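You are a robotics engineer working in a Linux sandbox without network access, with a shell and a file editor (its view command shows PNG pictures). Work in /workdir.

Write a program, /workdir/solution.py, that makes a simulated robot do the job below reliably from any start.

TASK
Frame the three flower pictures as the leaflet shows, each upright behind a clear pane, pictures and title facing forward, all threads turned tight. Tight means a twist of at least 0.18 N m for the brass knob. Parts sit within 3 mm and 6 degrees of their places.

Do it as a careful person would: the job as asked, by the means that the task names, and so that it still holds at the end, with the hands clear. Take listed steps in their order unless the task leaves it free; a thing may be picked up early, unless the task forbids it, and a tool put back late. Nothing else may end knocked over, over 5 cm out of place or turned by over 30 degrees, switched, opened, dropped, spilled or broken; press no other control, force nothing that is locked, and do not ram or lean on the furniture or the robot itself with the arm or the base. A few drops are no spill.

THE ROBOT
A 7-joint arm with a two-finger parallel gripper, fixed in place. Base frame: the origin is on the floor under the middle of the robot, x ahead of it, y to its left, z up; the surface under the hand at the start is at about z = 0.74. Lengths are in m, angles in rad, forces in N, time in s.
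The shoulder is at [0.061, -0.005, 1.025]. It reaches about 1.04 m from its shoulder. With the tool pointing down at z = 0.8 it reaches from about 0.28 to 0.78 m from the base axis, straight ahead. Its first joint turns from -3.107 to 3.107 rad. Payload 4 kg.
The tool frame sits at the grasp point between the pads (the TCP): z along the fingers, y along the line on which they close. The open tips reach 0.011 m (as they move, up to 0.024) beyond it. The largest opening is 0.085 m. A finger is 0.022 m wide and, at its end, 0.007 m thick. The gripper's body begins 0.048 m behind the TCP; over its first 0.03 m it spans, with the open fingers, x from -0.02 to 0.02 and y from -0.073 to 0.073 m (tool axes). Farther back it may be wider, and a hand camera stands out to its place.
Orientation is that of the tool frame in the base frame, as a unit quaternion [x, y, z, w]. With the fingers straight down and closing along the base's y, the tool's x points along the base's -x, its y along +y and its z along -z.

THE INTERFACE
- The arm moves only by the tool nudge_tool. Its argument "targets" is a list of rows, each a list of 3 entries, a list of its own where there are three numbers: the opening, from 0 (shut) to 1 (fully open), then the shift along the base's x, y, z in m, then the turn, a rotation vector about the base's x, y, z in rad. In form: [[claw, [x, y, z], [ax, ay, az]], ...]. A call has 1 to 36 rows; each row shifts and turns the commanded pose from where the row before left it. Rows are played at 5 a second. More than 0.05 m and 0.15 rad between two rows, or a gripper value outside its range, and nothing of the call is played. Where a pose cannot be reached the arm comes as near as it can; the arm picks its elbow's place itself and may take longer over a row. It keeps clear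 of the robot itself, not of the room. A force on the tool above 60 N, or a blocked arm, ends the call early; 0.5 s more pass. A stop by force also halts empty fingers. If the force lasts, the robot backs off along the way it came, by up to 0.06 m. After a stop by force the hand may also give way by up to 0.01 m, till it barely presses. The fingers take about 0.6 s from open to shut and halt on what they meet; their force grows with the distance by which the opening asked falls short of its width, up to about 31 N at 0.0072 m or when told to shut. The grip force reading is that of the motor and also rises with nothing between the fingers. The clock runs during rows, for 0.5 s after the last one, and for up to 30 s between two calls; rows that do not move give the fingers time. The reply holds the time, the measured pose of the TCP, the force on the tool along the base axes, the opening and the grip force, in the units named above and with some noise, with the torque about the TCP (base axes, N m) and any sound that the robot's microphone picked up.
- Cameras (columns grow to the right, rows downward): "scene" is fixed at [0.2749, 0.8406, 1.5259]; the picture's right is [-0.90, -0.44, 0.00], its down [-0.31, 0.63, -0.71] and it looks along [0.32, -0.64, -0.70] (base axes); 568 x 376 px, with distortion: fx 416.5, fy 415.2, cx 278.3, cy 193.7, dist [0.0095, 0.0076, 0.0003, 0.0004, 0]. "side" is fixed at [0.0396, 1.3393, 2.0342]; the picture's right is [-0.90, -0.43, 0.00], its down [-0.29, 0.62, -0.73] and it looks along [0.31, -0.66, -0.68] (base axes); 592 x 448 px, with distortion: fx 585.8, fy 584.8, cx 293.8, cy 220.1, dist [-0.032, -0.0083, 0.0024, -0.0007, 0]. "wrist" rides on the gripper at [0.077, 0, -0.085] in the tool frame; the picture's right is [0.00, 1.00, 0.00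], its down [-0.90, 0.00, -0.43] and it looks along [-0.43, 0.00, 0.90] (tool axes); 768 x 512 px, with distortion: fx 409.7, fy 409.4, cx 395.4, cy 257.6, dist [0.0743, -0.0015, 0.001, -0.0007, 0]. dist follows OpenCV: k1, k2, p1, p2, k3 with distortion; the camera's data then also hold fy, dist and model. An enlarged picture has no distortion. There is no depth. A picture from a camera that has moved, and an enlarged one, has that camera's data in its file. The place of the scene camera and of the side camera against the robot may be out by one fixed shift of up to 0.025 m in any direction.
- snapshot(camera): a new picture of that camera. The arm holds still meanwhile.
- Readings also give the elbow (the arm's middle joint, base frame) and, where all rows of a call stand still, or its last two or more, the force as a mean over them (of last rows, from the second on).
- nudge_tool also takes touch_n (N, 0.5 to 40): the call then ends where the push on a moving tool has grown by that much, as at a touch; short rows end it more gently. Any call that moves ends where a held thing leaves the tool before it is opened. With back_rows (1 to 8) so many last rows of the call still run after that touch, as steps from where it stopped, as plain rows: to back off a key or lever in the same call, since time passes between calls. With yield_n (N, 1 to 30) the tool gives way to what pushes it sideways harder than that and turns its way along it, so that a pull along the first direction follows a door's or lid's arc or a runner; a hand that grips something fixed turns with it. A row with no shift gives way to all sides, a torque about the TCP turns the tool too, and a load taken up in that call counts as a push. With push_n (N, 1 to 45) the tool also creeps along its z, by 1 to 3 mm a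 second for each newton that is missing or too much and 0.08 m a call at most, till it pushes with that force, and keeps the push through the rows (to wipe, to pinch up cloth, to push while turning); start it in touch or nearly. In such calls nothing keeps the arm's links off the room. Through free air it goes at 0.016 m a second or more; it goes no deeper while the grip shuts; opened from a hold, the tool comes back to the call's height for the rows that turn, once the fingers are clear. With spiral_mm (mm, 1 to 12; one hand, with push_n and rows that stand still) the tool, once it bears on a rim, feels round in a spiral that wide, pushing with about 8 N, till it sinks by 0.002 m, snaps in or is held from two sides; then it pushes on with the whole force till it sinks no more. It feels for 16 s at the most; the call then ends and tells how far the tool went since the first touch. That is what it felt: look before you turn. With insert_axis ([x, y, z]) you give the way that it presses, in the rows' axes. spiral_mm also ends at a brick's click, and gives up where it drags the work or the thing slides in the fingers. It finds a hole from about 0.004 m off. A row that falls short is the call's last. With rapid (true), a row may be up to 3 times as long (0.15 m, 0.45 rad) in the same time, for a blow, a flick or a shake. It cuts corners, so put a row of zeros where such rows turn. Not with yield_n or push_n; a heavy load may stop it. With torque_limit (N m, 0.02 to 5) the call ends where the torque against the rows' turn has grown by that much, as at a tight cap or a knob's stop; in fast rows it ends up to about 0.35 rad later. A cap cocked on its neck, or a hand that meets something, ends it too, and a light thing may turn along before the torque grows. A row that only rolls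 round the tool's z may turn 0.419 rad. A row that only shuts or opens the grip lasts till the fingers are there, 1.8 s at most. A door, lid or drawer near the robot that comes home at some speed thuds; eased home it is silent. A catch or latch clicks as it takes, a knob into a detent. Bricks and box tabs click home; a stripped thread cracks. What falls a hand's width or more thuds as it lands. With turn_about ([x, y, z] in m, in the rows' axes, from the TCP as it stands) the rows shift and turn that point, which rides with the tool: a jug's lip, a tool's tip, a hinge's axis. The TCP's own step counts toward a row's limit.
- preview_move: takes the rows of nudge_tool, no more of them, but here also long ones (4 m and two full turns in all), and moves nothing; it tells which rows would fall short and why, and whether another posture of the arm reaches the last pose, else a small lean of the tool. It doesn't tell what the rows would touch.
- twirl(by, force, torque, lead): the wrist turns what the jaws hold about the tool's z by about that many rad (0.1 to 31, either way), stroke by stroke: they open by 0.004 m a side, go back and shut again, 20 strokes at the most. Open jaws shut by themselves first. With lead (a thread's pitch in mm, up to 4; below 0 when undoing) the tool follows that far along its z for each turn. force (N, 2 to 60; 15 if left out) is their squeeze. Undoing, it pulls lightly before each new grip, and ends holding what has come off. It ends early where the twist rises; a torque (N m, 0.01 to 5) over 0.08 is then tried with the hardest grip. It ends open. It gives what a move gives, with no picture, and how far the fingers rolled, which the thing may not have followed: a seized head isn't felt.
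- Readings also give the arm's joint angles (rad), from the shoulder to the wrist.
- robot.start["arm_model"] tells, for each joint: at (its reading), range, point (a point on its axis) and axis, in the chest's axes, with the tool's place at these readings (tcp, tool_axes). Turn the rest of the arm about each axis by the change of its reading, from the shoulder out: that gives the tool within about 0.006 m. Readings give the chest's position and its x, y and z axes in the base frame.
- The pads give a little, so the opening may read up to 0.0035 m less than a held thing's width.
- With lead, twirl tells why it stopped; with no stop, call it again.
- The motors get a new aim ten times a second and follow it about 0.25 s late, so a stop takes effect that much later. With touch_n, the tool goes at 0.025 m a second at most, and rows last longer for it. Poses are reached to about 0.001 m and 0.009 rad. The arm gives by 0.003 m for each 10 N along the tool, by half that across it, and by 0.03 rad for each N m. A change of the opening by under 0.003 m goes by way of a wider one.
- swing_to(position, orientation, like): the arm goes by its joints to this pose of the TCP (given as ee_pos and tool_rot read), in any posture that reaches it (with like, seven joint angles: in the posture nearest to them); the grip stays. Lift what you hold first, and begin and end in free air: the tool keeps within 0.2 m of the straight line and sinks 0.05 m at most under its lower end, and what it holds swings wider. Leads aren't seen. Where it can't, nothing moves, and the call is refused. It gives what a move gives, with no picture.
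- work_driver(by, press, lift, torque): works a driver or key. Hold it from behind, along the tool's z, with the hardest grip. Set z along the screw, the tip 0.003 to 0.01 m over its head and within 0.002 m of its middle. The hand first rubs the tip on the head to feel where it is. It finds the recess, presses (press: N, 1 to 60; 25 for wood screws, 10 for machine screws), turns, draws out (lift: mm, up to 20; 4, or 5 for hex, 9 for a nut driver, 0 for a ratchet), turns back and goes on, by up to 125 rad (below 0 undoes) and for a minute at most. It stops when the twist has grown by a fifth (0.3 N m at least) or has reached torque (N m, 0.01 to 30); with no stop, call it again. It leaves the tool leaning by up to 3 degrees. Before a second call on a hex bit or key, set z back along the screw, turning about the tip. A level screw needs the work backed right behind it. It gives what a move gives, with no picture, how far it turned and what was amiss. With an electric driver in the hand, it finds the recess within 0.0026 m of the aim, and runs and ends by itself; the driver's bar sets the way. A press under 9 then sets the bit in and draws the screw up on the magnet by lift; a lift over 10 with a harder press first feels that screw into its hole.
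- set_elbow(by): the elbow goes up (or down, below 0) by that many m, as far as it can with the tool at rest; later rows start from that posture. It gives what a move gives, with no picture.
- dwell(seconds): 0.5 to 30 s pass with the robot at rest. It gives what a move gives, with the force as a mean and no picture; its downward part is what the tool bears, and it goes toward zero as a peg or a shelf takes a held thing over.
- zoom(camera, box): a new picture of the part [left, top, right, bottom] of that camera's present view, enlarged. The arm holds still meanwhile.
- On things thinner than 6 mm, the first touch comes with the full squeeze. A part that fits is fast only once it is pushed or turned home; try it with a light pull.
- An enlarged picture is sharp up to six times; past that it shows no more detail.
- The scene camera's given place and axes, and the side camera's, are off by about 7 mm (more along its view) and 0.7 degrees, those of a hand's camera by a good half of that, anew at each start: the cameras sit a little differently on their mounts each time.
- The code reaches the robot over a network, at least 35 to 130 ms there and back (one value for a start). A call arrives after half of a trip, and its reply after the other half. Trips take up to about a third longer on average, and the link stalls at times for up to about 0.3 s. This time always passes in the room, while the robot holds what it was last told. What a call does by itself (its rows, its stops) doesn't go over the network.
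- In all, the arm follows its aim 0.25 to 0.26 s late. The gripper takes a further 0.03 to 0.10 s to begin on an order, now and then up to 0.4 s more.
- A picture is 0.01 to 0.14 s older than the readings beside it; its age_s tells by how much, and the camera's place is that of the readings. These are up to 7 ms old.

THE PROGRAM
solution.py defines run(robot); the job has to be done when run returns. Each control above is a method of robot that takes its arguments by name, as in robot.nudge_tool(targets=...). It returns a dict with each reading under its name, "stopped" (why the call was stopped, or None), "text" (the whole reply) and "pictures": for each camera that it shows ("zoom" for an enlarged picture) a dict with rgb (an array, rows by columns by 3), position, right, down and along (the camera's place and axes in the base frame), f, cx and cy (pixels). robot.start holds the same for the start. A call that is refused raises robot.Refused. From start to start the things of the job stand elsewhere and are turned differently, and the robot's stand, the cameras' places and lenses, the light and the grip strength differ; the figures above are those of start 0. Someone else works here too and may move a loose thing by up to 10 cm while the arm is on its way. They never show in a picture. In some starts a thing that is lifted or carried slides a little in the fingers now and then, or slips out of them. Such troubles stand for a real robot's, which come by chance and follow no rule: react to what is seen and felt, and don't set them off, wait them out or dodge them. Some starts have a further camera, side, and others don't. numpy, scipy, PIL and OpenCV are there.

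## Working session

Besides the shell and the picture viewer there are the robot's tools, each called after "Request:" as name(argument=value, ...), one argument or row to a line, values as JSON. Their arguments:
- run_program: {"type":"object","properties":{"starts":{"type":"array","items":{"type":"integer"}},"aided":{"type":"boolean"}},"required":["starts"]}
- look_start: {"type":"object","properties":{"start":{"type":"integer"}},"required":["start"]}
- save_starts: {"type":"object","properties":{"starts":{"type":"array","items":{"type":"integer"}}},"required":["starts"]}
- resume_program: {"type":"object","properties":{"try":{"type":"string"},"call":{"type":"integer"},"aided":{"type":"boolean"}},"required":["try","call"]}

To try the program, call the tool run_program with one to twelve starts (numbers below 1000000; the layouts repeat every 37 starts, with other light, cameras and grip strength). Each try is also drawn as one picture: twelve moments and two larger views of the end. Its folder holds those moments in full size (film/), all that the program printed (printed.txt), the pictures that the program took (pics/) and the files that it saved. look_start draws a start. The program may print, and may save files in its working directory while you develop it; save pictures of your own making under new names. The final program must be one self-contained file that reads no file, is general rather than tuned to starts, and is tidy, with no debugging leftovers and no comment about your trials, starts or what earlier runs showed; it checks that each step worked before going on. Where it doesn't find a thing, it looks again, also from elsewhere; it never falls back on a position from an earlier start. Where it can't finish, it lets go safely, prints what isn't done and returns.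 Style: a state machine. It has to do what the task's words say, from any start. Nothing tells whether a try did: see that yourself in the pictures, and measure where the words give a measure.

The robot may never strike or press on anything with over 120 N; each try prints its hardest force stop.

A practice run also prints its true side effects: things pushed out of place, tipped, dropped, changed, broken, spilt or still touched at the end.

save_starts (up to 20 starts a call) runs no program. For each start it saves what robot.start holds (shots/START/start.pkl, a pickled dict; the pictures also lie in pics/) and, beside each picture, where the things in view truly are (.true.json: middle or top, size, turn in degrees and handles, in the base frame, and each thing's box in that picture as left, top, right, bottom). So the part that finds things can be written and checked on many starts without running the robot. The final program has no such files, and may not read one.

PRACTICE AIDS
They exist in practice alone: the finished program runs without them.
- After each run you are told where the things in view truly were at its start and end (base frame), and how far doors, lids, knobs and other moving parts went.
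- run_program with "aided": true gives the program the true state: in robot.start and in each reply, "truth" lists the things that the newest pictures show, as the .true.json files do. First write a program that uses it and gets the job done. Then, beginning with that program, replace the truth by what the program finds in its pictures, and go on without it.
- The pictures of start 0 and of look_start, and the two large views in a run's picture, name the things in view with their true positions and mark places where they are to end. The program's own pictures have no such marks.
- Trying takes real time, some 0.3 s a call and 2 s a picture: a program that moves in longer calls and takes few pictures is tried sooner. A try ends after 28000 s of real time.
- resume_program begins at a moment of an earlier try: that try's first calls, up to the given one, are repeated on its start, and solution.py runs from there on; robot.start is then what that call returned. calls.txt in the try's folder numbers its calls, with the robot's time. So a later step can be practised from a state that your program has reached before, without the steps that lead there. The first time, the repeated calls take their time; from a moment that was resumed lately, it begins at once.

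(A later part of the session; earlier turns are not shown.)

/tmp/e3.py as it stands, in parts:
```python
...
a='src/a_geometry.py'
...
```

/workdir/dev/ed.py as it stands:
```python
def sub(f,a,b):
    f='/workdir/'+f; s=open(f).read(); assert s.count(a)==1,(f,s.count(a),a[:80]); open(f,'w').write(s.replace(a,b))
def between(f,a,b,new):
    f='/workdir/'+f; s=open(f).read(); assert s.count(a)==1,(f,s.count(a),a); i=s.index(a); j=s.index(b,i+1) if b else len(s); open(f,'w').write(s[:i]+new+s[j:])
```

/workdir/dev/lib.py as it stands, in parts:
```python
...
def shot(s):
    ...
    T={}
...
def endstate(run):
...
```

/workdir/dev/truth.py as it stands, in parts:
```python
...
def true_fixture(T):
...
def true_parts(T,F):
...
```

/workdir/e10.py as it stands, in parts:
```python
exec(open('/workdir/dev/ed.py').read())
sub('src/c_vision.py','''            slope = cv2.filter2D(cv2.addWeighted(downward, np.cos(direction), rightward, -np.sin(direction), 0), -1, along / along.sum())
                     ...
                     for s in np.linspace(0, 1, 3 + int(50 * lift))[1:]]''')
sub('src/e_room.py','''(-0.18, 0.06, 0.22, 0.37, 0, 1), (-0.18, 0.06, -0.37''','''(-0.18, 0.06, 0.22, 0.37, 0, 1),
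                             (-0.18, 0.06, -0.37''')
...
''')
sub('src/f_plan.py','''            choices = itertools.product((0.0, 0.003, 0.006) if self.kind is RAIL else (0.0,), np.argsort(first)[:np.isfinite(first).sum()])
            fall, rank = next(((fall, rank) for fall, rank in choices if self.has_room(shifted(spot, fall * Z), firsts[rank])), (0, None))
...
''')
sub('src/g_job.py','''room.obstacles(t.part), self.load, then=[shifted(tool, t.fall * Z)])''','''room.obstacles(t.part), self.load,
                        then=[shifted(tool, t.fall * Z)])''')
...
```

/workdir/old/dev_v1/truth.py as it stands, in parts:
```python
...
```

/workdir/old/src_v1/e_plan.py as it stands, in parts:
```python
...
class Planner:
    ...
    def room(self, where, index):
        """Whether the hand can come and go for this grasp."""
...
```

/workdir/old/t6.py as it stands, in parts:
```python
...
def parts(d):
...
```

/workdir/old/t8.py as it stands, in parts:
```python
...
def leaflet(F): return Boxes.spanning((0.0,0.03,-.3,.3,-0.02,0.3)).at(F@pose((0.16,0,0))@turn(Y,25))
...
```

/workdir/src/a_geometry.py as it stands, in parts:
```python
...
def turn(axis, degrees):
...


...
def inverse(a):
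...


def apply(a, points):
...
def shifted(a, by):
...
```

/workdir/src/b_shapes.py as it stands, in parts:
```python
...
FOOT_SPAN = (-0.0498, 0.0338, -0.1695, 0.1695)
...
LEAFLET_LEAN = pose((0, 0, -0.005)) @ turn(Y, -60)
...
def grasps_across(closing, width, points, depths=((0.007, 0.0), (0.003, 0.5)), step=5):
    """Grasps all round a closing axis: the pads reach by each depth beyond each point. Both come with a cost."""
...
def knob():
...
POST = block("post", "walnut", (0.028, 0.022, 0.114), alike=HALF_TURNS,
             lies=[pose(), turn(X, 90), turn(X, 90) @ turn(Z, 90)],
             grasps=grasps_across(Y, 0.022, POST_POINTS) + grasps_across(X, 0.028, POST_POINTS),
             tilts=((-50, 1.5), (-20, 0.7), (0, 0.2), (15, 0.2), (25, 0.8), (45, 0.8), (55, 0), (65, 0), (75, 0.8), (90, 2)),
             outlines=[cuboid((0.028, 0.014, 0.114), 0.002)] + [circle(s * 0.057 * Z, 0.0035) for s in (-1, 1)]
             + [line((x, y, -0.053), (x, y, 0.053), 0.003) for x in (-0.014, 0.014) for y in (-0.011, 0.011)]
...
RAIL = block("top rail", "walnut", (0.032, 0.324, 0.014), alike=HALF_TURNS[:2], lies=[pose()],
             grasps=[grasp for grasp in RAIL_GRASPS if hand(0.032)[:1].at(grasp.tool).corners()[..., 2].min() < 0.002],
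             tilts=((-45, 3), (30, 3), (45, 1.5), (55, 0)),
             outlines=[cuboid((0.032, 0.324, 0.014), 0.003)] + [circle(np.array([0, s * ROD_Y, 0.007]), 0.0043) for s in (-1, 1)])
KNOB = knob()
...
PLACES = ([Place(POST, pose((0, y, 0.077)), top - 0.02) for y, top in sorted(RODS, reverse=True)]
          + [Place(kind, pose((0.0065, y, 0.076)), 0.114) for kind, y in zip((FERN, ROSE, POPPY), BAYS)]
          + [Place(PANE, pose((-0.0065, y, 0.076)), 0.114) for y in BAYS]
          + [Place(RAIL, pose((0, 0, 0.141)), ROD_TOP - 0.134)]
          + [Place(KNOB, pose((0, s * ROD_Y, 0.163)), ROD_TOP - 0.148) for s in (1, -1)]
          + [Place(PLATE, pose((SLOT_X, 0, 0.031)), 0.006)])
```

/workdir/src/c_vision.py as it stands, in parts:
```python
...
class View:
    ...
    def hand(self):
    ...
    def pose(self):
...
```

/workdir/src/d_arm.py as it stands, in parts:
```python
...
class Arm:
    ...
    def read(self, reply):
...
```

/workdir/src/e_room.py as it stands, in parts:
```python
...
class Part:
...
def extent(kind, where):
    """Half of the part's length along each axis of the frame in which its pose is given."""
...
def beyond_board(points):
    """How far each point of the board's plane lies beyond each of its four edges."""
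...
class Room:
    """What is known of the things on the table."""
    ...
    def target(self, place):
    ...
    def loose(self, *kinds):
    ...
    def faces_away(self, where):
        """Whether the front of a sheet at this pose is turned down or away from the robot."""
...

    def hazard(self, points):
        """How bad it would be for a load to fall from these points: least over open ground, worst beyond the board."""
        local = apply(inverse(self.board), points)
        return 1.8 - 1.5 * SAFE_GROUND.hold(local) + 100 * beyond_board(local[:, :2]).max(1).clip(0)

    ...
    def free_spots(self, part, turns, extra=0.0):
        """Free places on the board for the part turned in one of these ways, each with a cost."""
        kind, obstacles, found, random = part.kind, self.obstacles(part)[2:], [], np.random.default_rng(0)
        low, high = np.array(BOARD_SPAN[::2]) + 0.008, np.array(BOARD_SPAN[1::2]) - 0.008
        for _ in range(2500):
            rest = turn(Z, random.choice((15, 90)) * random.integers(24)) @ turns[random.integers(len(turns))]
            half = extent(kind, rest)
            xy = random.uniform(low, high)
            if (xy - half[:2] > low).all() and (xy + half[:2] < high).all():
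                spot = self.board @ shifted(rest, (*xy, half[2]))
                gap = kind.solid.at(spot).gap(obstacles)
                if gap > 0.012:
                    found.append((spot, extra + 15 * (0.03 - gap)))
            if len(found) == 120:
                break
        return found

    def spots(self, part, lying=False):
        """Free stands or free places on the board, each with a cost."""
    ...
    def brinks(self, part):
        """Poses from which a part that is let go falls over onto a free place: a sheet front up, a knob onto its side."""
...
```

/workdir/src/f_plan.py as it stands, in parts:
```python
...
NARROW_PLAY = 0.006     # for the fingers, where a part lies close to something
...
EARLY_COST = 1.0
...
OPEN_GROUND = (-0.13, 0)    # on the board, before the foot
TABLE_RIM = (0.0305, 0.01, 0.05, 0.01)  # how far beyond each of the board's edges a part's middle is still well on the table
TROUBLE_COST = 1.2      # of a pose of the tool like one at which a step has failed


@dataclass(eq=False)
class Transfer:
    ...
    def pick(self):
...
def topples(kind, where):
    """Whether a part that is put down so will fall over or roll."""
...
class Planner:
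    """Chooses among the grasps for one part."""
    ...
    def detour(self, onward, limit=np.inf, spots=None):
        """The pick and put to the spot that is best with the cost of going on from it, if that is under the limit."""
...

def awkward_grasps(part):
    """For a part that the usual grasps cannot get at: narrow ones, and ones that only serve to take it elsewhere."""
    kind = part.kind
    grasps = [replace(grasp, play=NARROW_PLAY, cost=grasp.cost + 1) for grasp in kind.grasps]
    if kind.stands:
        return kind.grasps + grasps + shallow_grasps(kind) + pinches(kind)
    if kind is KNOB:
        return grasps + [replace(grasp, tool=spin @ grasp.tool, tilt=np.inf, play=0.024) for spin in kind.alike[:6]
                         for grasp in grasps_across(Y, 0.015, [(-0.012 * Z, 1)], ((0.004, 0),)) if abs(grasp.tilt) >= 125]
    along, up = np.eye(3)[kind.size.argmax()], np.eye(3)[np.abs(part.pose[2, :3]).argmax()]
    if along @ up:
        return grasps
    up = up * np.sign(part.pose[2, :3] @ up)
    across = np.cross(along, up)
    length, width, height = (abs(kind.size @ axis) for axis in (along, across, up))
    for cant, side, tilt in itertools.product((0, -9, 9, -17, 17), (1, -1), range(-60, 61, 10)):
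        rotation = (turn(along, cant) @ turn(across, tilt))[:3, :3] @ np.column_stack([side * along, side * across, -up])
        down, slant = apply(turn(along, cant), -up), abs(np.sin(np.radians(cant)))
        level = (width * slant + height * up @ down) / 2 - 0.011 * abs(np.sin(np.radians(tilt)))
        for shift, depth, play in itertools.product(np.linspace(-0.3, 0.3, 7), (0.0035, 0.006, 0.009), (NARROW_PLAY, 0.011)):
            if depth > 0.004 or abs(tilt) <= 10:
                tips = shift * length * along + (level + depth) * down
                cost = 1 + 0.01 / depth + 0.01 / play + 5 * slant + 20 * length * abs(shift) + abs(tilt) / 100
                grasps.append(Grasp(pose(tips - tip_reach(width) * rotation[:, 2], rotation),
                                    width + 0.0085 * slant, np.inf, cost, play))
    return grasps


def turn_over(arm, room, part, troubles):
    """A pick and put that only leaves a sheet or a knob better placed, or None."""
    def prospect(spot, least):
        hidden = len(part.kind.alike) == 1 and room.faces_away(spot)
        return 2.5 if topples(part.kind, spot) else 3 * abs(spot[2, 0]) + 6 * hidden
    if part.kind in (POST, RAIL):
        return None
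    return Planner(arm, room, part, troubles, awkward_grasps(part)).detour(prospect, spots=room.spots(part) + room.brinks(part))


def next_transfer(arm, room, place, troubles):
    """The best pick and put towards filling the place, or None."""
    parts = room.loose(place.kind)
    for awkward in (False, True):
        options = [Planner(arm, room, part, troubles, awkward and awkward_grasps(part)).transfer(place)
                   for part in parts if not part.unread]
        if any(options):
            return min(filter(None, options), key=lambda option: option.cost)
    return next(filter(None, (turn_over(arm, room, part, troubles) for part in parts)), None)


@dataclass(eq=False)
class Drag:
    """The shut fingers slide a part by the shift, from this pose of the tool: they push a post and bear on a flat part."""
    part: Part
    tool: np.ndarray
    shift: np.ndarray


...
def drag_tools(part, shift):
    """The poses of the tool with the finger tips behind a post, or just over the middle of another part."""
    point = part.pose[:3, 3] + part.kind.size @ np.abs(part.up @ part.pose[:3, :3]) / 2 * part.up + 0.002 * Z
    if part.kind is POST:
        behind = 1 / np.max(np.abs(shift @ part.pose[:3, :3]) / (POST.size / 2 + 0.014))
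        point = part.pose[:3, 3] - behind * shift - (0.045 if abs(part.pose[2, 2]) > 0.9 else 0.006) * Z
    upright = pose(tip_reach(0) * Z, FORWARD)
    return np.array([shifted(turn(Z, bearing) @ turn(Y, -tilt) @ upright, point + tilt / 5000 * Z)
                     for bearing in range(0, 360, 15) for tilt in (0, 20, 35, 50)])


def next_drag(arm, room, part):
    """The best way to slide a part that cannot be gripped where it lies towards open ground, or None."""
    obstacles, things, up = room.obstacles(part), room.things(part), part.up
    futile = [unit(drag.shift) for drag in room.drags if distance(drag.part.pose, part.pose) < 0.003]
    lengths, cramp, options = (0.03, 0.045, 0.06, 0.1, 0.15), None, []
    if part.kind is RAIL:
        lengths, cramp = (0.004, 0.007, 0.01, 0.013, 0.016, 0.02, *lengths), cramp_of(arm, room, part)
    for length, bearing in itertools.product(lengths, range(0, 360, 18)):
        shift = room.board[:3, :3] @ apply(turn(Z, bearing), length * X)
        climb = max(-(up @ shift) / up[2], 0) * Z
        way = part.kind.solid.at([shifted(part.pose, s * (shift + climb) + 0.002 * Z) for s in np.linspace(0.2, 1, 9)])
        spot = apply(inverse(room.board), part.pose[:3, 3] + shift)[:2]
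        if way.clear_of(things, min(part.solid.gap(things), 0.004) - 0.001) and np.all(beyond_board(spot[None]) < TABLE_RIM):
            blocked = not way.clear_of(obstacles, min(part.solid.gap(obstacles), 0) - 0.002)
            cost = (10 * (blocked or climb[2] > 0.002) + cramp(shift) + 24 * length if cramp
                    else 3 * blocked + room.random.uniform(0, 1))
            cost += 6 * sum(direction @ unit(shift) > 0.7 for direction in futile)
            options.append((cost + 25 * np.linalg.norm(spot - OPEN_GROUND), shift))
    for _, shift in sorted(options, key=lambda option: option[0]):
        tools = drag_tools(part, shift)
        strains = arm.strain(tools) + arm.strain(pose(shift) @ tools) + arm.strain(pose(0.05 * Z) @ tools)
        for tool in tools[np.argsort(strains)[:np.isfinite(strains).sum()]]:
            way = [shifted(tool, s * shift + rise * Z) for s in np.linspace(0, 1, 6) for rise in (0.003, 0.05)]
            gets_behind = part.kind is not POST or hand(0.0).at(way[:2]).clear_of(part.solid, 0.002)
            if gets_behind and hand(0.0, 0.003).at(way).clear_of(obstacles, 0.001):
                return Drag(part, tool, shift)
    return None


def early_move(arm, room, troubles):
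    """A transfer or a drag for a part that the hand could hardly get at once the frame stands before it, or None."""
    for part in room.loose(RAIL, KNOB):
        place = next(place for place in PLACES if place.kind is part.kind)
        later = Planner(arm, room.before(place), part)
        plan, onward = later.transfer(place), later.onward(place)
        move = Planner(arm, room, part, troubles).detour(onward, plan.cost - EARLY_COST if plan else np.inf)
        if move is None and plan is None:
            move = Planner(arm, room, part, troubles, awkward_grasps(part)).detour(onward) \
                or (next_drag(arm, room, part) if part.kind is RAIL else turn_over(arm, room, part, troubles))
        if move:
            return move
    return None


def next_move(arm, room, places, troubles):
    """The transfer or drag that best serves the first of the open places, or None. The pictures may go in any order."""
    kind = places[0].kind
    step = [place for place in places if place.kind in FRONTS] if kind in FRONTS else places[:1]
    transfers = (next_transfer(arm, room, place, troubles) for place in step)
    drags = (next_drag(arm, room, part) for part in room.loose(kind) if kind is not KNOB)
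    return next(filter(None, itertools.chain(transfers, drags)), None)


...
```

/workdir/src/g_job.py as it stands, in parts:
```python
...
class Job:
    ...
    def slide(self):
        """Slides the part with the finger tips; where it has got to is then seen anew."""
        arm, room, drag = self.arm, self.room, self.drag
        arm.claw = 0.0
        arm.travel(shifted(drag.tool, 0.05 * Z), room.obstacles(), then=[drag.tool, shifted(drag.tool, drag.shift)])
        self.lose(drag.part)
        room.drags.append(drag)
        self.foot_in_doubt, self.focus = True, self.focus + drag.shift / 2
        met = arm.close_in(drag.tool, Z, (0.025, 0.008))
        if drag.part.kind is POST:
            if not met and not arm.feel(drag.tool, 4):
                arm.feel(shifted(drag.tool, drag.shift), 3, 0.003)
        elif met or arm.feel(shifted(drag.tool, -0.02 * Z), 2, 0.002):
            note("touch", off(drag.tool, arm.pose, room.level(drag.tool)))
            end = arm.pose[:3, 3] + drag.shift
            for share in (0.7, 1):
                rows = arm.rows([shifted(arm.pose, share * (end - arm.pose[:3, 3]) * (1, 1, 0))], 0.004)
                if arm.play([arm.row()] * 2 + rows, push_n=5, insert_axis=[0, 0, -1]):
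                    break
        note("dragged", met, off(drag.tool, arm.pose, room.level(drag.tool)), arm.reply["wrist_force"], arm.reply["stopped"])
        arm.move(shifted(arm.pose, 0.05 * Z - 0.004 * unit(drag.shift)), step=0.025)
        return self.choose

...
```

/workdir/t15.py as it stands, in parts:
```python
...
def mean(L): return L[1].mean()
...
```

View /workdir/pics/m.png

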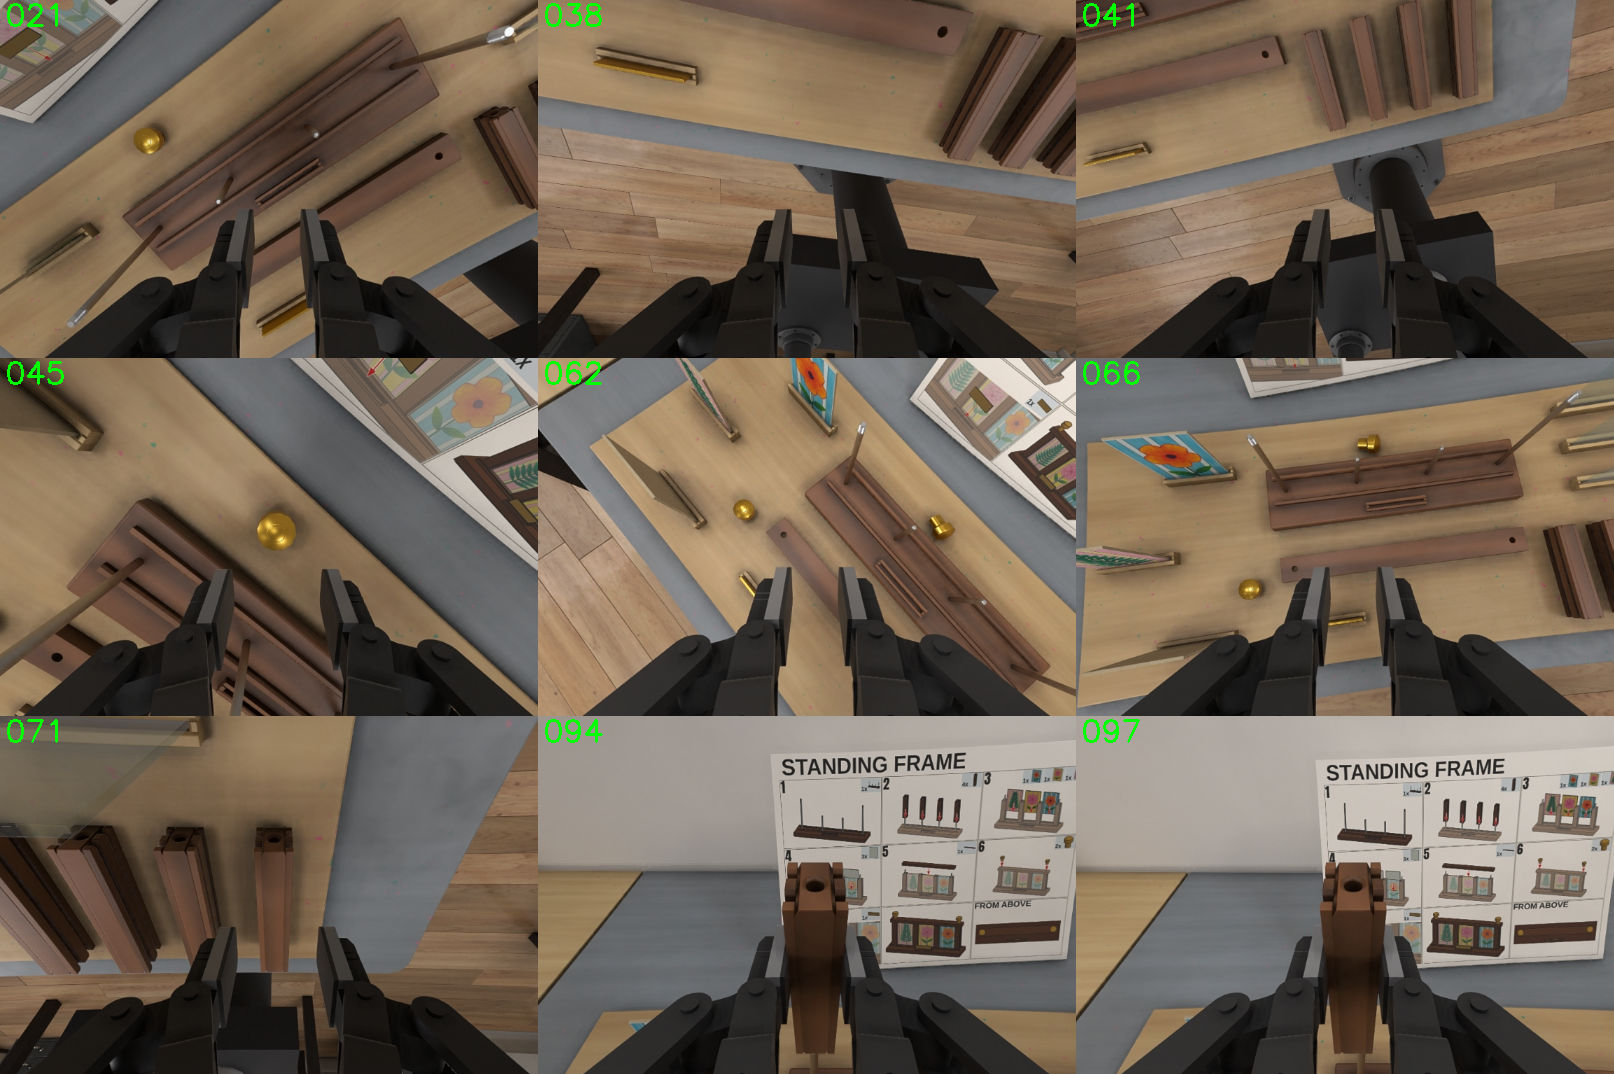

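```bash
cd /workdir && cat > e1.py <<'EOF'
exec(open('/workdir/dev/ed.py').read())
sub('src/f_plan.py','''def awkward_grasps(part):''','''def rim_grasps(knob):
    """Grasps from above for a knob in any pose: its rims give a hold from every side."""
    grasps = []
    for bearing, cant in itertools.product(range(0, 180, 15), (0, -10, 10, -20, 20)):
        frame = inverse(knob.pose) @ shifted(turn(Z, bearing) @ turn(X, cant), knob.pose[:3, 3])
        points = apply(inverse(frame), KNOB.outline[:, :3])
        contacts = points[[points[:, 1].argmin(), points[:, 1].argmax()]]
        skew, width, step = np.ptp(contacts, axis=0)
        middle, cost = contacts.mean(0) - step / 2 * Z, 1.5 + 2 * np.hypot(skew, step) / width
        grasps += [replace(grasp, tool=frame @ grasp.tool, tilt=np.inf, play=play, cost=grasp.cost + 0.005 / play)
                   for grasp in grasps_across(Y, round(width, 3), [(middle, cost)], ((0.005, 0), (0.0025, 0.5)), step=9)
                   for play in (0.014, NARROW_PLAY) if abs(grasp.tilt) < 70 and skew < 0.016]
    return grasps


def awkward_grasps(part):''')
sub('src/f_plan.py','''        return grasps + [replace(grasp, tool=spin @ grasp.tool, tilt=np.inf, play=0.024) for spin in kind.alike[:6]
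                         for grasp in grasps_across(Y, 0.015, [(-0.012 * Z, 1)], ((0.004, 0),)) if abs(grasp.tilt) >= 125]
''','''        return grasps + [replace(grasp, tool=spin @ grasp.tool, tilt=np.inf, play=0.024) for spin in kind.alike[:6]
                         for grasp in grasps_across(Y, 0.015, [(-0.012 * Z, 1)], ((0.004, 0),)) if abs(grasp.tilt) >= 125]
''')
sub('src/f_plan.py','''def next_transfer(''','''def bring_out(arm, room, knob, troubles):
    """A pick and put that takes a knob, turned as it is, to open ground, or None."""
    def prospect(spot, least):
        return 10 * np.linalg.norm(apply(inverse(room.board), spot[:3, 3])[:2] - OPEN_GROUND)
    planner = Planner(arm, room, knob, troubles, rim_grasps(knob))
    return planner.detour(prospect, spots=room.free_spots(knob, [pose(rotation=knob.pose[:3, :3])]))


def next_transfer(''')
EOF
python e1.py; cat > t100.py <<'EOF'
exec(open('dev/lib.py').read())
QUIET=1
rng=np.random.default_rng(int(sys.argv[1]))
runs=sorted(os.path.basename(os.path.dirname(f)) for f in glob.glob('runs/03[012]_*/dev.pkl'))
for run in runs[int(sys.argv[1])::2][:7]:
    S=endstate(run); r0=S['room']; arm=S['arm']
    print(run,'foot',r0.foot[:3,3],'radius',np.linalg.norm((r0.foot[:3,3]-arm.shoulder)[:2]).round(3),'leaflet',r0.leaflet[:2,3],flush=True)
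    for k in range(3):
        r=copy.copy(r0); r.parts=[Part(p.kind,r.target(p),p) for p in PLACES[:12]]
        xy=(rng.uniform(.05,.09),rng.uniform(-.17,.17)); h=rng.uniform(0,360)
        p=Part(KNOB,r.board@shifted(turn(Z,h)@KNOB.lies[1+k%2],(*xy,.0123))); r.parts.append(p)
        t0=time.time(); a=next_transfer(arm,r,PLACES[12],[]) if k==0 else None; t1=time.time(); b=bring_out(arm,r,p,[]); t2=time.time()
        print('  ',np.round(xy,3),round(h),'old',a and round(a.cost,1),f'{t1-t0:.0f}s','new',b and (round(b.cost,1),b.grasp.width,b.grasp.play,(b.pick[:3,2]@r.board[:3,:3]).round(2),apply(inverse(r.board),b.target[:3,3])),f'{t2-t1:.0f}s',flush=True)
EOF
(timeout 200 python t100.py 0 > /tmp/a0 2>&1 &) ; timeout 200 python t100.py 1 > /tmp/a1 2>&1; sleep 5; cat /tmp/a0 /tmp/a1 | sed 's/np.float64//g; s/array//g'
```

```text
030_start52 foot [0.665 0.225 0.75 ] radius 0.646 leaflet [0.196 0.072]
   [ 0.075 -0.078] 15 old None 1s new ((4.3), (0.026), 0.006, ([ 0.05,  0.23, -0.97]), ([-0.12 ,  0.006,  0.012])) 1s
   [0.051 0.107] 329 old None 0s new None 1s
   [0.074 0.078] 196 old None 0s new None 1s
030_start65 foot [0.565 0.225 0.751] radius 0.553 leaflet [0.17  0.049]
   [0.087 0.107] 1 old 1.5 1s new ((3.5), (0.033), 0.014, ([-0.08,  0.3 , -0.95]), ([-0.12 ,  0.006,  0.012])) 1s
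   [ 0.084 -0.159] 263 old None 0s new ((3.5), (0.033), 0.014, ([ 0.11,  0.21, -0.97]), ([-0.12 ,  0.006,  0.012])) 1s
   [0.057 0.123] 195 old None 0s new ((5.9), (0.026), 0.006, ([-0.31,  0.33, -0.89]), ([-0.12 ,  0.006,  0.012])) 1s
031_start52 foot [0.666 0.226 0.75 ] radius 0.647 leaflet [0.196 0.072]
   [ 0.062 -0.026] 10 old None 1s new ((5.6), (0.025), 0.006, ([-0.09,  0.33, -0.94]), ([-0.12 ,  0.006,  0.012])) 1s
   [0.055 0.058] 233 old None 0s new None 1s
   [ 0.075 -0.04 ] 359 old None 0s new ((4.2), (0.026), 0.014, ([-0.  ,  0.34, -0.94]), ([-0.12 ,  0.006,  0.012])) 1s
031_start65 foot [0.565 0.225 0.752] radius 0.553 leaflet [0.17  0.049]
   [0.089 0.063] 234 old None 3s new ((3.7), (0.027), 0.014, ([-0.17,  0.3 , -0.94]), ([-0.12 ,  0.006,  0.012])) 1s
   [ 0.078 -0.038] 49 old None 0s new ((3.7), (0.033), 0.014, ([-0.23,  0.39, -0.89]), ([-0.12 ,  0.006,  0.012])) 1s
   [0.079 0.009] 112 old None 0s new ((3.6), (0.033), 0.014, ([-0.12,  0.12, -0.98]), ([-0.12 ,  0.006,  0.012])) 1s
032_start74 foot [0.664 0.275 0.75 ] radius 0.664 leaflet [0.201 0.047]
   [0.069 0.132] 336 old None 1s new None 1s
   [0.064 0.024] 116 old None 0s new None 1s
   [ 0.074 -0.055] 141 old None 0s new ((4.5), (0.033), 0.014, ([ 0.  ,  0.34, -0.94]), ([-0.12 ,  0.006,  0.012])) 1s
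032_start79 foot [0.715 0.225 0.751] radius 0.692 leaflet [ 0.156 -0.001]
   [ 0.086 -0.093] 224 old None 1s new None 1s
   [0.053 0.113] 283 old None 0s new None 1s
   [0.06  0.128] 21 old None 0s new None 1s
032_start85 foot [0.666 0.275 0.751] radius 0.666 leaflet [0.181 0.094]
   [ 0.063 -0.119] 162 old None 1s new None 1s
   [ 0.082 -0.092] 19 old None 0s new ((3.8), (0.026), 0.014, ([ 0.05,  0.23, -0.97]), ([-0.12 ,  0.006,  0.012])) 1s
   [ 0.066 -0.103] 33 old None 0s new None 1s
030_start53 foot [0.565 0.275 0.753] radius 0.575 leaflet [0.177 0.068]
   [0.07  0.153] 52 old None 1s new ((4.7), (0.027), 0.014, ([-0.13,  0.35, -0.93]), ([-0.12 ,  0.006,  0.012])) 1s
   [ 0.088 -0.064] 152 old None 0s new ((3.6), (0.033), 0.014, ([-0.09,  0.15, -0.98]), ([-0.12 ,  0.006,  0.012])) 1s
   [ 0.083 -0.031] 198 old None 0s new ((3.6), (0.033), 0.014, ([-0.23,  0.39, -0.89]), ([-0.12 ,  0.006,  0.012])) 1s
030_start69 foot [0.665 0.175 0.752] radius 0.63 leaflet [0.214 0.03 ]
   [0.051 0.086] 194 old None 1s new None 1s
   [0.063 0.098] 109 old None 0s new None 1s
   [ 0.068 -0.124] 145 old None 0s new ((4.9), (0.033), 0.006, ([-0.09,  0.15, -0.98]), ([-0.12 ,  0.006,  0.012])) 1s
031_start53 foot [0.565 0.275 0.753] radius 0.575 leaflet [0.177 0.068]
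   [ 0.058 -0.081] 270 old None 1s new ((4.3), (0.033), 0.006, ([-0.15,  0.04, -0.99]), ([-0.12 ,  0.006,  0.012])) 1s
   [ 0.061 -0.005] 353 old None 0s new ((4.2), (0.026), 0.014, ([-0.15,  0.04, -0.99]), ([-0.12 ,  0.006,  0.012])) 1s
   [0.088 0.076] 195 old None 0s new ((3.7), (0.033), 0.014, ([-0.12,  0.44, -0.89]), ([-0.12 ,  0.006,  0.012])) 1s
031_start69 foot [0.665 0.176 0.752] radius 0.63 leaflet [0.214 0.03 ]
   [ 0.061 -0.115] 349 old None 1s new None 1s
   [ 0.071 -0.131] 224 old None 0s new ((4.3), (0.033), 0.006, ([ 0., -0., -1.]), ([-0.12 ,  0.006,  0.012])) 1s
   [0.081 0.038] 330 old None 0s new ((4.2), (0.026), 0.014, ([ 0.05,  0.17, -0.98]), ([-0.12 ,  0.006,  0.012])) 1s
032_start76 foot [0.564 0.276 0.752] radius 0.575 leaflet [ 0.15  -0.038]
   [0.052 0.01 ] 165 old None 1s new ((5.3), (0.031), 0.006, ([-0.2 ,  0.13, -0.97]), ([-0.12 ,  0.006,  0.012])) 1s
   [0.052 0.048] 307 old None 0s new None 1s
   [ 0.074 -0.082] 302 old None 0s new ((3.7), (0.033), 0.014, ([-0.16,  0.  , -0.99]), ([-0.12 ,  0.006,  0.012])) 1s
032_start81 foot [0.615 0.325 0.751] radius 0.643 leaflet [ 0.183 -0.055]
   [0.07  0.004] 271 old None 1s new ((5.2), (0.033), 0.006, ([-0.04,  0.17, -0.98]), ([-0.12 ,  0.006,  0.012])) 1s
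   [0.056 0.109] 246 old None 0s new None 1s
   [ 0.081 -0.105] 289 old None 0s new ((3.6), (0.033), 0.014, ([ 0., -0., -1.]), ([-0.12 ,  0.006,  0.012])) 1s
032_start87 foot [0.666 0.276 0.751] radius 0.666 leaflet [0.139 0.002]
   [ 0.058 -0.142] 308 old None 1s new ((5.9), (0.027), 0.006, ([-0.1 ,  0.44, -0.89]), ([-0.179,  0.014,  0.012])) 1s
   [0.084 0.128] 170 old None 0s new None 1s
   [ 0.061 -0.168] 232 old None 0s new ((4.4), (0.033), 0.014, ([-0.  ,  0.17, -0.98]), ([-0.12 ,  0.006,  0.012])) 1s
```

```bash
cd /workdir && cat > e1.py <<'EOF'
exec(open('/workdir/dev/ed.py').read())
f='src/f_plan.py'
between(f,'def turn_over(','def next_transfer(','''def turn_over(arm, room, part, troubles):
    """A pick and put that only leaves a sheet or a knob better placed, or None."""
    def prospect(spot, least):
        hidden = len(part.kind.alike) == 1 and room.faces_away(spot)
        return 2.5 if topples(part.kind, spot) else 3 * abs(spot[2, 0]) + 6 * hidden
    if part.kind in (POST, RAIL):
        return None
    move = Planner(arm, room, part, troubles, awkward_grasps(part)).detour(prospect, spots=room.spots(part) + room.brinks(part))
    return bring_out(arm, room, part, troubles) if move is None and part.kind is KNOB else move


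def bring_out(arm, room, knob, troubles):
    """A pick and put that takes a knob as it lies to open ground, with its top towards the robot, or None."""
    def prospect(spot, least):
        local = inverse(room.board) @ spot
        return 10 * np.linalg.norm(local[:2, 3] - OPEN_GROUND) + 2 * local[0, 2]
    planner = Planner(arm, room, knob, troubles, rim_grasps(knob))
    return planner.detour(prospect, spots=room.free_spots(knob, [pose(rotation=knob.pose[:3, :3])]))


''')
sub(f,'''they push a post and bear on a flat part."""''','''they bear on a flat part and push others."""''')
sub(f,'''with the finger tips behind a post, or just over the middle of another part."""''','''with the finger tips behind a part that is pushed, or just over the middle of another."""''')
sub(f,'''    if part.kind is POST:
        behind = 1 / np.max(np.abs(shift @ part.pose[:3, :3]) / (POST.size / 2 + 0.014))
        point = part.pose[:3, 3] - behind * shift - (0.045 if abs(part.pose[2, 2]) > 0.9 else 0.006) * Z
''','''    if part.kind in PUSHED:
        behind = 1 / np.max(np.abs(shift @ part.pose[:3, :3]) / (part.kind.size / 2 + 0.014))
        point = part.pose[:3, 3] - behind * shift - (0.045 if extent(part.kind, part.pose)[2] > 0.05 else 0.006) * Z
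''')
sub(f,'part.kind is not POST or hand(0.0)','part.kind not in PUSHED or hand(0.0)')
sub(f,'''TROUBLE_COST = 1.2      # of a pose of the tool like one at which a step has failed
''','''TROUBLE_COST = 1.2      # of a pose of the tool like one at which a step has failed
PUSHED = (POST, KNOB)   # the parts that are not flat enough to be slid by bearing on them
''')
sub(f,'''        move = Planner(arm, room, part, troubles).detour(onward, plan.cost - EARLY_COST if plan else np.inf)
        if move is None and plan is None:
            move = Planner(arm, room, part, troubles, awkward_grasps(part)).detour(onward) \\
                or (next_drag(arm, room, part) if part.kind is RAIL else turn_over(arm, room, part, troubles))
''','''        must = plan is None or part.kind is KNOB and room.behind_foot(part.pose)
        move = Planner(arm, room, part, troubles).detour(onward, np.inf if must else plan.cost - EARLY_COST)
        if move is None and must:
            move = Planner(arm, room, part, troubles, awkward_grasps(part)).detour(onward) \\
                or turn_over(arm, room, part, troubles) or next_drag(arm, room, part)
''')
sub(f,'for part in room.loose(kind) if kind is not KNOB)','for part in room.loose(kind))')
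sub('src/g_job.py','if drag.part.kind is POST:','if drag.part.kind in PUSHED:')
sub('src/e_room.py','''    def hazard(self, points):''','''    def behind_foot(self, where):
        """Whether the frame, once it is built, stands between the robot and this pose."""
        x, y, _ = apply(inverse(self.foot), where[:3, 3])
        return x > 0 and abs(y) < FOOT_SPAN[3] + 0.03

    def hazard(self, points):''')
sub('src/e_room.py','extra + 15 * (0.03 - gap)))','extra + 15 * (0.03 - gap) + 5 * self.behind_foot(spot)))')
EOF
python e1.py; grep -n "def next_transfer" src/f_plan.py; cat > t100.py <<'EOF'
exec(open('dev/lib.py').read())
QUIET=1
rng=np.random.default_rng(int(sys.argv[1]))
runs=sorted(os.path.basename(os.path.dirname(f)) for f in glob.glob('runs/03[12]_*/dev.pkl'))
def show(r,b):
    if b is None: return None
    if isinstance(b,Drag): return 'DRAG',(b.shift@r.board[:3,:3]).round(3)
    return ('place' if b.place else 'spot',round(b.cost,1),b.grasp.width,b.grasp.play,apply(inverse(r.board),b.target[:3,3])[:2],round(b.target[2,2],1))
for run in runs[int(sys.argv[1])::2]:
    S=endstate(run); r0=S['room']; arm=S['arm']
    print(run,'radius',np.linalg.norm((r0.foot[:3,3]-arm.shoulder)[:2]).round(3),flush=True)
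    for k in range(6):
        r=copy.copy(r0); r.drags=[]; r.parts=[Part(p.kind,r.target(p),p) for p in PLACES[:12*(k<4)]]
        xy=(rng.uniform(.05,.09) if k not in (2,3) else rng.uniform(-.075,-.066),rng.uniform(-.17,.17)); h=rng.uniform(0,360)
        p=Part(KNOB,r.board@shifted(turn(Z,h)@KNOB.lies[1+k%2],(*xy,.0123))); r.parts.append(p)
        t0=time.time(); b=next_move(arm,r,PLACES[12:],[]) if k<4 else early_move(arm,r,[])
        print('  ','early' if k>3 else '',np.round(xy,3),round(h),show(r,b),f'{time.time()-t0:.0f}s',flush=True)
        if isinstance(b,Transfer) and topples(KNOB,b.target) and k in (0,4):
            p.pose=b.target; print('       then',show(r,next_move(arm,r,PLACES[12:],[]) if k<4 else early_move(arm,r,[])))
EOF
(timeout 250 python t100.py 0 > /tmp/a0 2>&1 &) ; timeout 250 python t100.py 1 > /tmp/a1 2>&1; sleep 10; cat /tmp/a0 /tmp/a1 | sed 's/np.float64//g; s/array//g; s/[()]//g'
```

```text
238:def next_transfer(arm, room, place, troubles):
031_start52 radius 0.647
    [ 0.075 -0.078] 15 'spot', 3.4, 0.027, 0.014, [-0.157,  0.01 ], 0.3 1s
       then 'spot', 1.6, 0.025, 0.016, [-0.167, -0.282], 1.0
    [0.051 0.107] 329 None 3s
    [-0.07   0.078] 196 'place', 1.3, 0.025, 0.016, [ 0.001, -0.143], 1.0 0s
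    [-0.067  0.107] 1 'spot', 5.2, 0.025, 0.006, [-0.154, -0.073], 0.0 2s
   early [ 0.084 -0.159] 263 'spot', 2.1, 0.025, 0.016, [-0.209, -0.389], 1.0 1s
   early [0.057 0.123] 195 'spot', 3.6, 0.03, 0.014, [-0.179,  0.014], -0.0 1s
031_start65 radius 0.553
    [ 0.062 -0.026] 10 'spot', 1.7, 0.025, 0.016, [-0.113, -0.281], 1.0 1s
    [0.055 0.058] 233 'spot', 2.3, 0.033, 0.006, [-0.12 ,  0.006], 0.0 2s
    [-0.069 -0.04 ] 359 'spot', 4.2, 0.025, 0.014, [-0.197,  0.028], 0.3 3s
    [-0.066  0.063] 234 'spot', 2.0, 0.033, 0.014, [-0.12 ,  0.006], 0.0 2s
   early [ 0.078 -0.038] 49 'spot', 1.5, 0.025, 0.016, [-0.203, -0.096], 1.0 1s
   early [0.079 0.009] 112 'spot', 2.6, 0.025, 0.006, [-0.194, -0.06 ], 1.0 2s
032_start74 radius 0.664
    [0.069 0.132] 336 None 2s
    [0.064 0.024] 116 None 2s
    [-0.07  -0.055] 141 'place', 1.0, 0.025, 0.016, [ 0.   , -0.144], 1.0 0s
    [-0.067 -0.093] 224 'spot', 2.3, 0.033, 0.014, [-0.12 ,  0.006], 0.0 2s
   early [0.053 0.113] 283 None 2s
   early [0.06  0.128] 21 'spot', 4.2, 0.031, 0.006, [-0.157,  0.01 ], -0.0 1s
032_start79 radius 0.692
    [ 0.063 -0.119] 162 None 3s
    [ 0.082 -0.092] 19 None 2s
    [-0.071 -0.103] 33 'spot', 3.0, 0.033, 0.014, [-0.157,  0.01 ], 0.3 1s
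    [-0.07  -0.068] 242 'spot', 1.8, 0.033, 0.014, [-0.12 ,  0.006], 0.0 2s
   early [0.058 0.15 ] 131 None 1s
   early [0.054 0.044] 334 'spot', 3.1, 0.026, 0.014, [-0.157,  0.01 ], 0.0 1s
032_start85 radius 0.666
    [0.068 0.155] 180 None 3s
    [0.067 0.041] 358 None 3s
    [-0.066 -0.014] 273 'spot', 2.1, 0.033, 0.014, [-0.12 ,  0.006], 0.3 2s
    [-0.071  0.01 ] 283 'spot', 2.3, 0.032, 0.014, [-0.149, -0.037], 0.0 2s
   early [0.067 0.08 ] 256 'spot', 2.3, 0.033, 0.006, [-0.12 ,  0.006], 0.3 1s
       then None
   early [ 0.087 -0.131] 262 'spot', 3.0, 0.025, 0.016, [-0.121,  0.174], 1.0 1s
032_start91 radius 0.575
    [0.087 0.159] 5 'spot', 1.9, 0.033, 0.014, [-0.157,  0.01 ], 0.3 1s
       then 'place', 0.9, 0.025, 0.016, [ 0.   , -0.144], 1.0
    [0.085 0.164] 345 'spot', 2.0, 0.033, 0.014, [-0.157,  0.01 ], -0.0 2s
    [-0.074  0.161] 320 'spot', 3.0, 0.033, 0.014, [-0.157,  0.01 ], 0.3 2s
    [-0.068 -0.007] 84 'spot', 2.4, 0.031, 0.014, [-0.159,  0.021], 0.0 2s
   early [0.082 0.144] 96 'spot', 2.0, 0.033, 0.014, [-0.159,  0.021], 0.3 2s
       then None
   early [ 0.072 -0.019] 335 'spot', 2.5, 0.025, 0.016, [-0.194, -0.06 ], 1.0 1s
031_start53 radius 0.575
    [0.07  0.153] 52 'spot', 3.6, 0.027, 0.014, [-0.159,  0.021], 0.3 1s
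       then 'place', 1.4, 0.025, 0.016, [-0.001, -0.143], 1.0
    [ 0.088 -0.064] 152 'spot', 2.2, 0.033, 0.014, [-0.099, -0.056], 0.0 4s
    [-0.068 -0.031] 198 'spot', 1.6, 0.025, 0.016, [-0.198, -0.345], 1.0 1s
    [-0.075  0.086] 194 'spot', 2.1, 0.025, 0.016, [-0.209, -0.389], 1.0 1s
   early [0.063 0.098] 109 'spot', 2.0, 0.033, 0.014, [-0.159,  0.021], 0.3 1s
       then None
   early [ 0.068 -0.124] 145 'spot', 2.2, 0.033, 0.014, [-0.099, -0.056], 0.0 3s
031_start69 radius 0.63
    [ 0.058 -0.081] 270 None 3s
    [ 0.061 -0.005] 353 None 3s
    [-0.066  0.076] 195 'spot', 1.5, 0.025, 0.016, [-0.158, -0.329], 1.0 1s
    [-0.073 -0.115] 349 'spot', 2.3, 0.026, 0.014, [-0.157,  0.01 ], -0.0 2s
   early [ 0.071 -0.131] 224 'spot', 2.6, 0.025, 0.016, [-0.203, -0.096], 1.0 1s
   early [0.081 0.038] 330 'spot', 2.3, 0.027, 0.014, [-0.157,  0.01 ], 0.0 2s
032_start76 radius 0.575
    [0.052 0.01 ] 165 'spot', 3.8, 0.031, 0.006, [-0.179,  0.014], 0.3 2s
       then 'place', 0.2, 0.025, 0.016, [-0.002, -0.143], 1.0
    [0.052 0.048] 307 'DRAG', [-0.  , -0.06,  0.  ] 1s
    [-0.07  -0.082] 302 'spot', 2.8, 0.033, 0.014, [-0.1  , -0.005], 0.3 2s
    [-0.07   0.004] 271 'spot', 2.6, 0.033, 0.014, [-0.12 ,  0.006], 0.0 2s
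   early [0.056 0.109] 246 'spot', 1.9, 0.033, 0.014, [-0.12 ,  0.006], 0.3 1s
       then None
   early [ 0.081 -0.105] 289 'spot', 1.7, 0.025, 0.016, [-0.152, -0.116], 1.0 1s
032_start81 radius 0.643
    [ 0.058 -0.142] 308 'spot', 3.7, 0.033, 0.006, [-0.1  , -0.005], 0.3 1s
       then 'spot', 1.5, 0.025, 0.016, [-0.158, -0.329], 1.0
    [0.084 0.128] 170 'DRAG', [-0.03,  0.  , -0.  ] 2s
    [-0.073 -0.168] 232 'place', 1.0, 0.025, 0.016, [ 0.   , -0.144], 1.0 0s
    [-0.069  0.114] 101 'spot', 2.2, 0.032, 0.014, [-0.159,  0.021], 0.0 1s
   early [0.059 0.047] 290 'spot', 2.3, 0.033, 0.014, [-0.1  , -0.005], 0.3 1s
       then None
   early [ 0.089 -0.119] 174 'spot', 1.9, 0.033, 0.014, [-0.179,  0.014], 0.0 3s
032_start87 radius 0.666
    [ 0.086 -0.026] 212 'spot', 3.4, 0.027, 0.006, [-0.12 ,  0.006], 0.3 2s
       then 'place', 1.0, 0.025, 0.016, [ 0.001, -0.144], 1.0
    [0.051 0.059] 331 None 2s
    [-0.068  0.131] 238 'spot', 2.1, 0.033, 0.014, [-0.12 ,  0.006], 0.3 2s
    [-0.073  0.091] 76 'spot', 2.1, 0.033, 0.014, [-0.159,  0.021], 0.0 1s
   early [ 0.083 -0.149] 297 'spot', 3.2, 0.025, 0.016, [-0.194, -0.06 ], 1.0 1s
   early [ 0.057 -0.042] 114 'spot', 1.9, 0.033, 0.014, [-0.159,  0.021], -0.0 1s
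```

```bash
cd /workdir && cat > e1.py <<'EOF'
exec(open('/workdir/dev/ed.py').read())
sub('src/e_room.py','''                    found.append((spot, extra + 15 * (0.03 - gap) + 5 * self.behind_foot(spot)))''','''                    near_edge = max(beyond_board(xy[None]).max() + 0.05, 0)
                    found.append((spot, extra + 15 * (0.03 - gap) + 20 * near_edge + 5 * self.behind_foot(spot)))''')
EOF
python e1.py; ls shots | sort -n | tr '\n' ' '; grep -l "early_move" t*.py; cat dev/truth.py | head -40
```

```text
0 1 2 3 4 5 6 7 8 9 10 11 12 13 14 15 16 17 18 19 26 27 28 29 30 31 32 33 t100.py
t16.py
t60.py
t77.py
t91.py
t93.py
t95.py
KINDS={'grooved post':POST,'fern picture':FERN,'rose picture':ROSE,'poppy picture':POPPY,'acrylic pane':PANE,'top rail':RAIL,'brass knob':KNOB,'title plate':PLATE}
def true_fixture(T):
    t=[x for x in T if x['name']=='title plate'][0]
    F=turn(Z,t['yaw']+90); F[:3,3]=np.array(t['centre'])+F[:3,:3]@[.18,-.1,-.011]; return F
def true_parts(T,F):
    out=[]
    for t in T:
        if t['name'] not in KINDS: continue
        k=KINDS[t['name']]; R=turn(Z,t['yaw']+90)
        if t['tilt']:
            s=1
            if k is RAIL: s=np.sign(apply(inverse(F),np.array(t['centre']))[0])*np.sign(R[:3,0]@F[:3,0])
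            R=R@turn(Y,s*t['tilt'])
        out.append(Part(k,pose(t['centre'],R[:3,:3])))
    return out
```

```bash
cd /workdir && cat t91.py | head -30
```

```text
exec(open('dev/lib.py').read())
QUIET=1
for run,k in pickle.load(open('dev/offtable.pkl','rb')):
    S=state(run,k); J=Job.__new__(Job); J.__dict__.update(S); arm,room,t=J.arm,J.room,J.transfer; arm.hazard=room.hazard
    goal=J.hanging_free(t.target@inverse(J.held),t.entry+.02); ob=room.obstacles(t.part); out=[]; t0=time.time()
    for j in [arm.course([goal])[0],*arm.postures(goal)]:
        c,_,w=arm.way(goal,j,ob,J.load)
        out.append(f'{c:.1f}/{beyond_board(apply(inverse(room.board),w[:,:3,3])[:,:2]).max():.3f}/{int(arm.keeps_within(w,EASY_RANGE,ob))}' if len(w) else '-')
    print(run,k,t.part.kind.name,out,f'{time.time()-t0:.1f}s')
for n in (36,60,74):
    S=state('028_start53',n); r=S['room']; r.drags=[]; t0=time.time(); m=early_move(S['arm'],r,[]); print(n,type(m).__name__,m.shift if isinstance(m,Drag) else m and m.cost,f'{time.time()-t0:.0f}s')
    for i in range(3):
        t0=time.time(); d=next_drag(S['arm'],r,r.loose(RAIL)[0]); r.drags.append(d); print('   ',d.shift,d.tool[:3,2],f'{time.time()-t0:.0f}s')
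```

Request:
save_starts(
  starts=[20,21,22,23,24,25,34,35,36],
)

```text
shots/20: start.pkl, pics/000_scene.true.json, pics/000_wrist.true.json, pics/000_side.true.json
shots/21: start.pkl, pics/000_scene.true.json, pics/000_wrist.true.json, pics/000_side.true.json
shots/22: start.pkl, pics/000_scene.true.json, pics/000_wrist.true.json, pics/000_side.true.json
shots/23: start.pkl, pics/000_scene.true.json, pics/000_wrist.true.json, pics/000_side.true.json
shots/24: start.pkl, pics/000_scene.true.json, pics/000_wrist.true.json, pics/000_side.true.json
shots/25: start.pkl, pics/000_scene.true.json, pics/000_wrist.true.json, pics/000_side.true.json
shots/34: start.pkl, pics/000_scene.true.json, pics/000_wrist.true.json, pics/000_side.true.json
shots/35: start.pkl, pics/000_scene.true.json, pics/000_wrist.true.json, pics/000_side.true.json
shots/36: start.pkl, pics/000_scene.true.json, pics/000_wrist.true.json, pics/000_side.true.json
```

```bash
cd /workdir && cat > t101.py <<'EOF'
exec(open('dev/lib.py').read())
QUIET=1
class R: pass
def show(r,b):
    if b is None: return None
    if isinstance(b,Drag): return b.part.kind.name,'DRAG',(b.shift@r.board[:3,:3]).round(3)
    return (b.part.kind.name,round(b.cost,1),b.grasp.width,b.grasp.play,apply(inverse(r.board),b.target[:3,3])[:2].round(2),round(b.target[2,2],1))
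for s in range(int(sys.argv[1]),37,2):
    st,T=shot(s); R.start=st; arm=Arm(R)
    try: F=true_fixture(T)
    except Exception: print(s,'no plate'); continue
    r=Room(F,shifted(LEAFLET_LEAN,(0.16,0,0))); r.parts=true_parts(T,F); out=[]
    ks=[(apply(inverse(F),p.pose[:3,3])[:2].round(2),round(p.pose[2,2])) for p in r.loose(KNOB) if r.behind_foot(p.pose)]
    for i in range(4):
        m=early_move(arm,r,[])
        if m is None: break
        out.append(show(r,m))
        if isinstance(m,Drag): break
        m.part.pose=m.target
    if out or ks: print(s,ks,out,flush=True)
EOF
(timeout 250 python t101.py 0 > /tmp/a0 2>&1 &) ; timeout 250 python t101.py 1 > /tmp/a1 2>&1; sleep 5; cat /tmp/a0 /tmp/a1 | sed 's/np.float64//g; s/array//g; s/[()]//g; s/  */ /g' | sort -n
```

```text
0 [[ 0.12, -0.15], 1] ['knob', 3.1, 0.025, 0.016, [-0.04, 0.25], 1.0]
2 [[ 0.08, -0.19], 1] ['knob', 1.6, 0.025, 0.016, [-0.05, 0.23], 1.0]
4 [[ 0.09, -0.02], 1] ['knob', 2.4, 0.025, 0.016, [-0.05, 0.23], 1.0]
6 [[ 0.12, -0.18], 1] ['knob', 2.2, 0.025, 0.016, [-0.05, 0.23], 1.0]
7 [] ['top rail', 3.1, 0.032, 0.016, [-0.12, 0.04], 1.0]
10 [[ 0.09, -0.04], 1] ['knob', 1.5, 0.025, 0.016, [-0.04, 0.25], 1.0]
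11 [] ['top rail', 3.5, 0.032, 0.006, [-0.14, -0.01], 1.0]
12 [] ['top rail', 7.6, 0.033329692952841966, 0.011, [-0.12, 0.08], 1.0]
14 [[ 0.08, -0.06], 1] ['knob', 1.8, 0.025, 0.016, [-0.05, 0.23], 1.0]
15 [[ 0.08, -0.19], 1] ['knob', 2.1, 0.025, 0.016, [-0.07, 0.25], 1.0]
16 [] ['top rail', 'DRAG', [-0.004, 0.012, 0. ]]
19 [[ 0.09, -0.07], 1] ['top rail', 'DRAG', [-0.009, -0.013, 0. ]]
22 [[0.09, 0.03], 1, [ 0.07, -0.16], 1] ['knob', 1.7, 0.025, 0.016, [-0.04, 0.25], 1.0, 'knob', 1.7, 0.025, 0.016, [-0.12, 0.24], 1.0]
26 [[ 0.08, -0.06], 1] ['knob', 2.1, 0.025, 0.016, [-0.04, 0.25], 1.0]
29 [[0.09, 0.1 ], 1] ['knob', 1.5, 0.025, 0.016, [-0.17, -0.09], 1.0]
```

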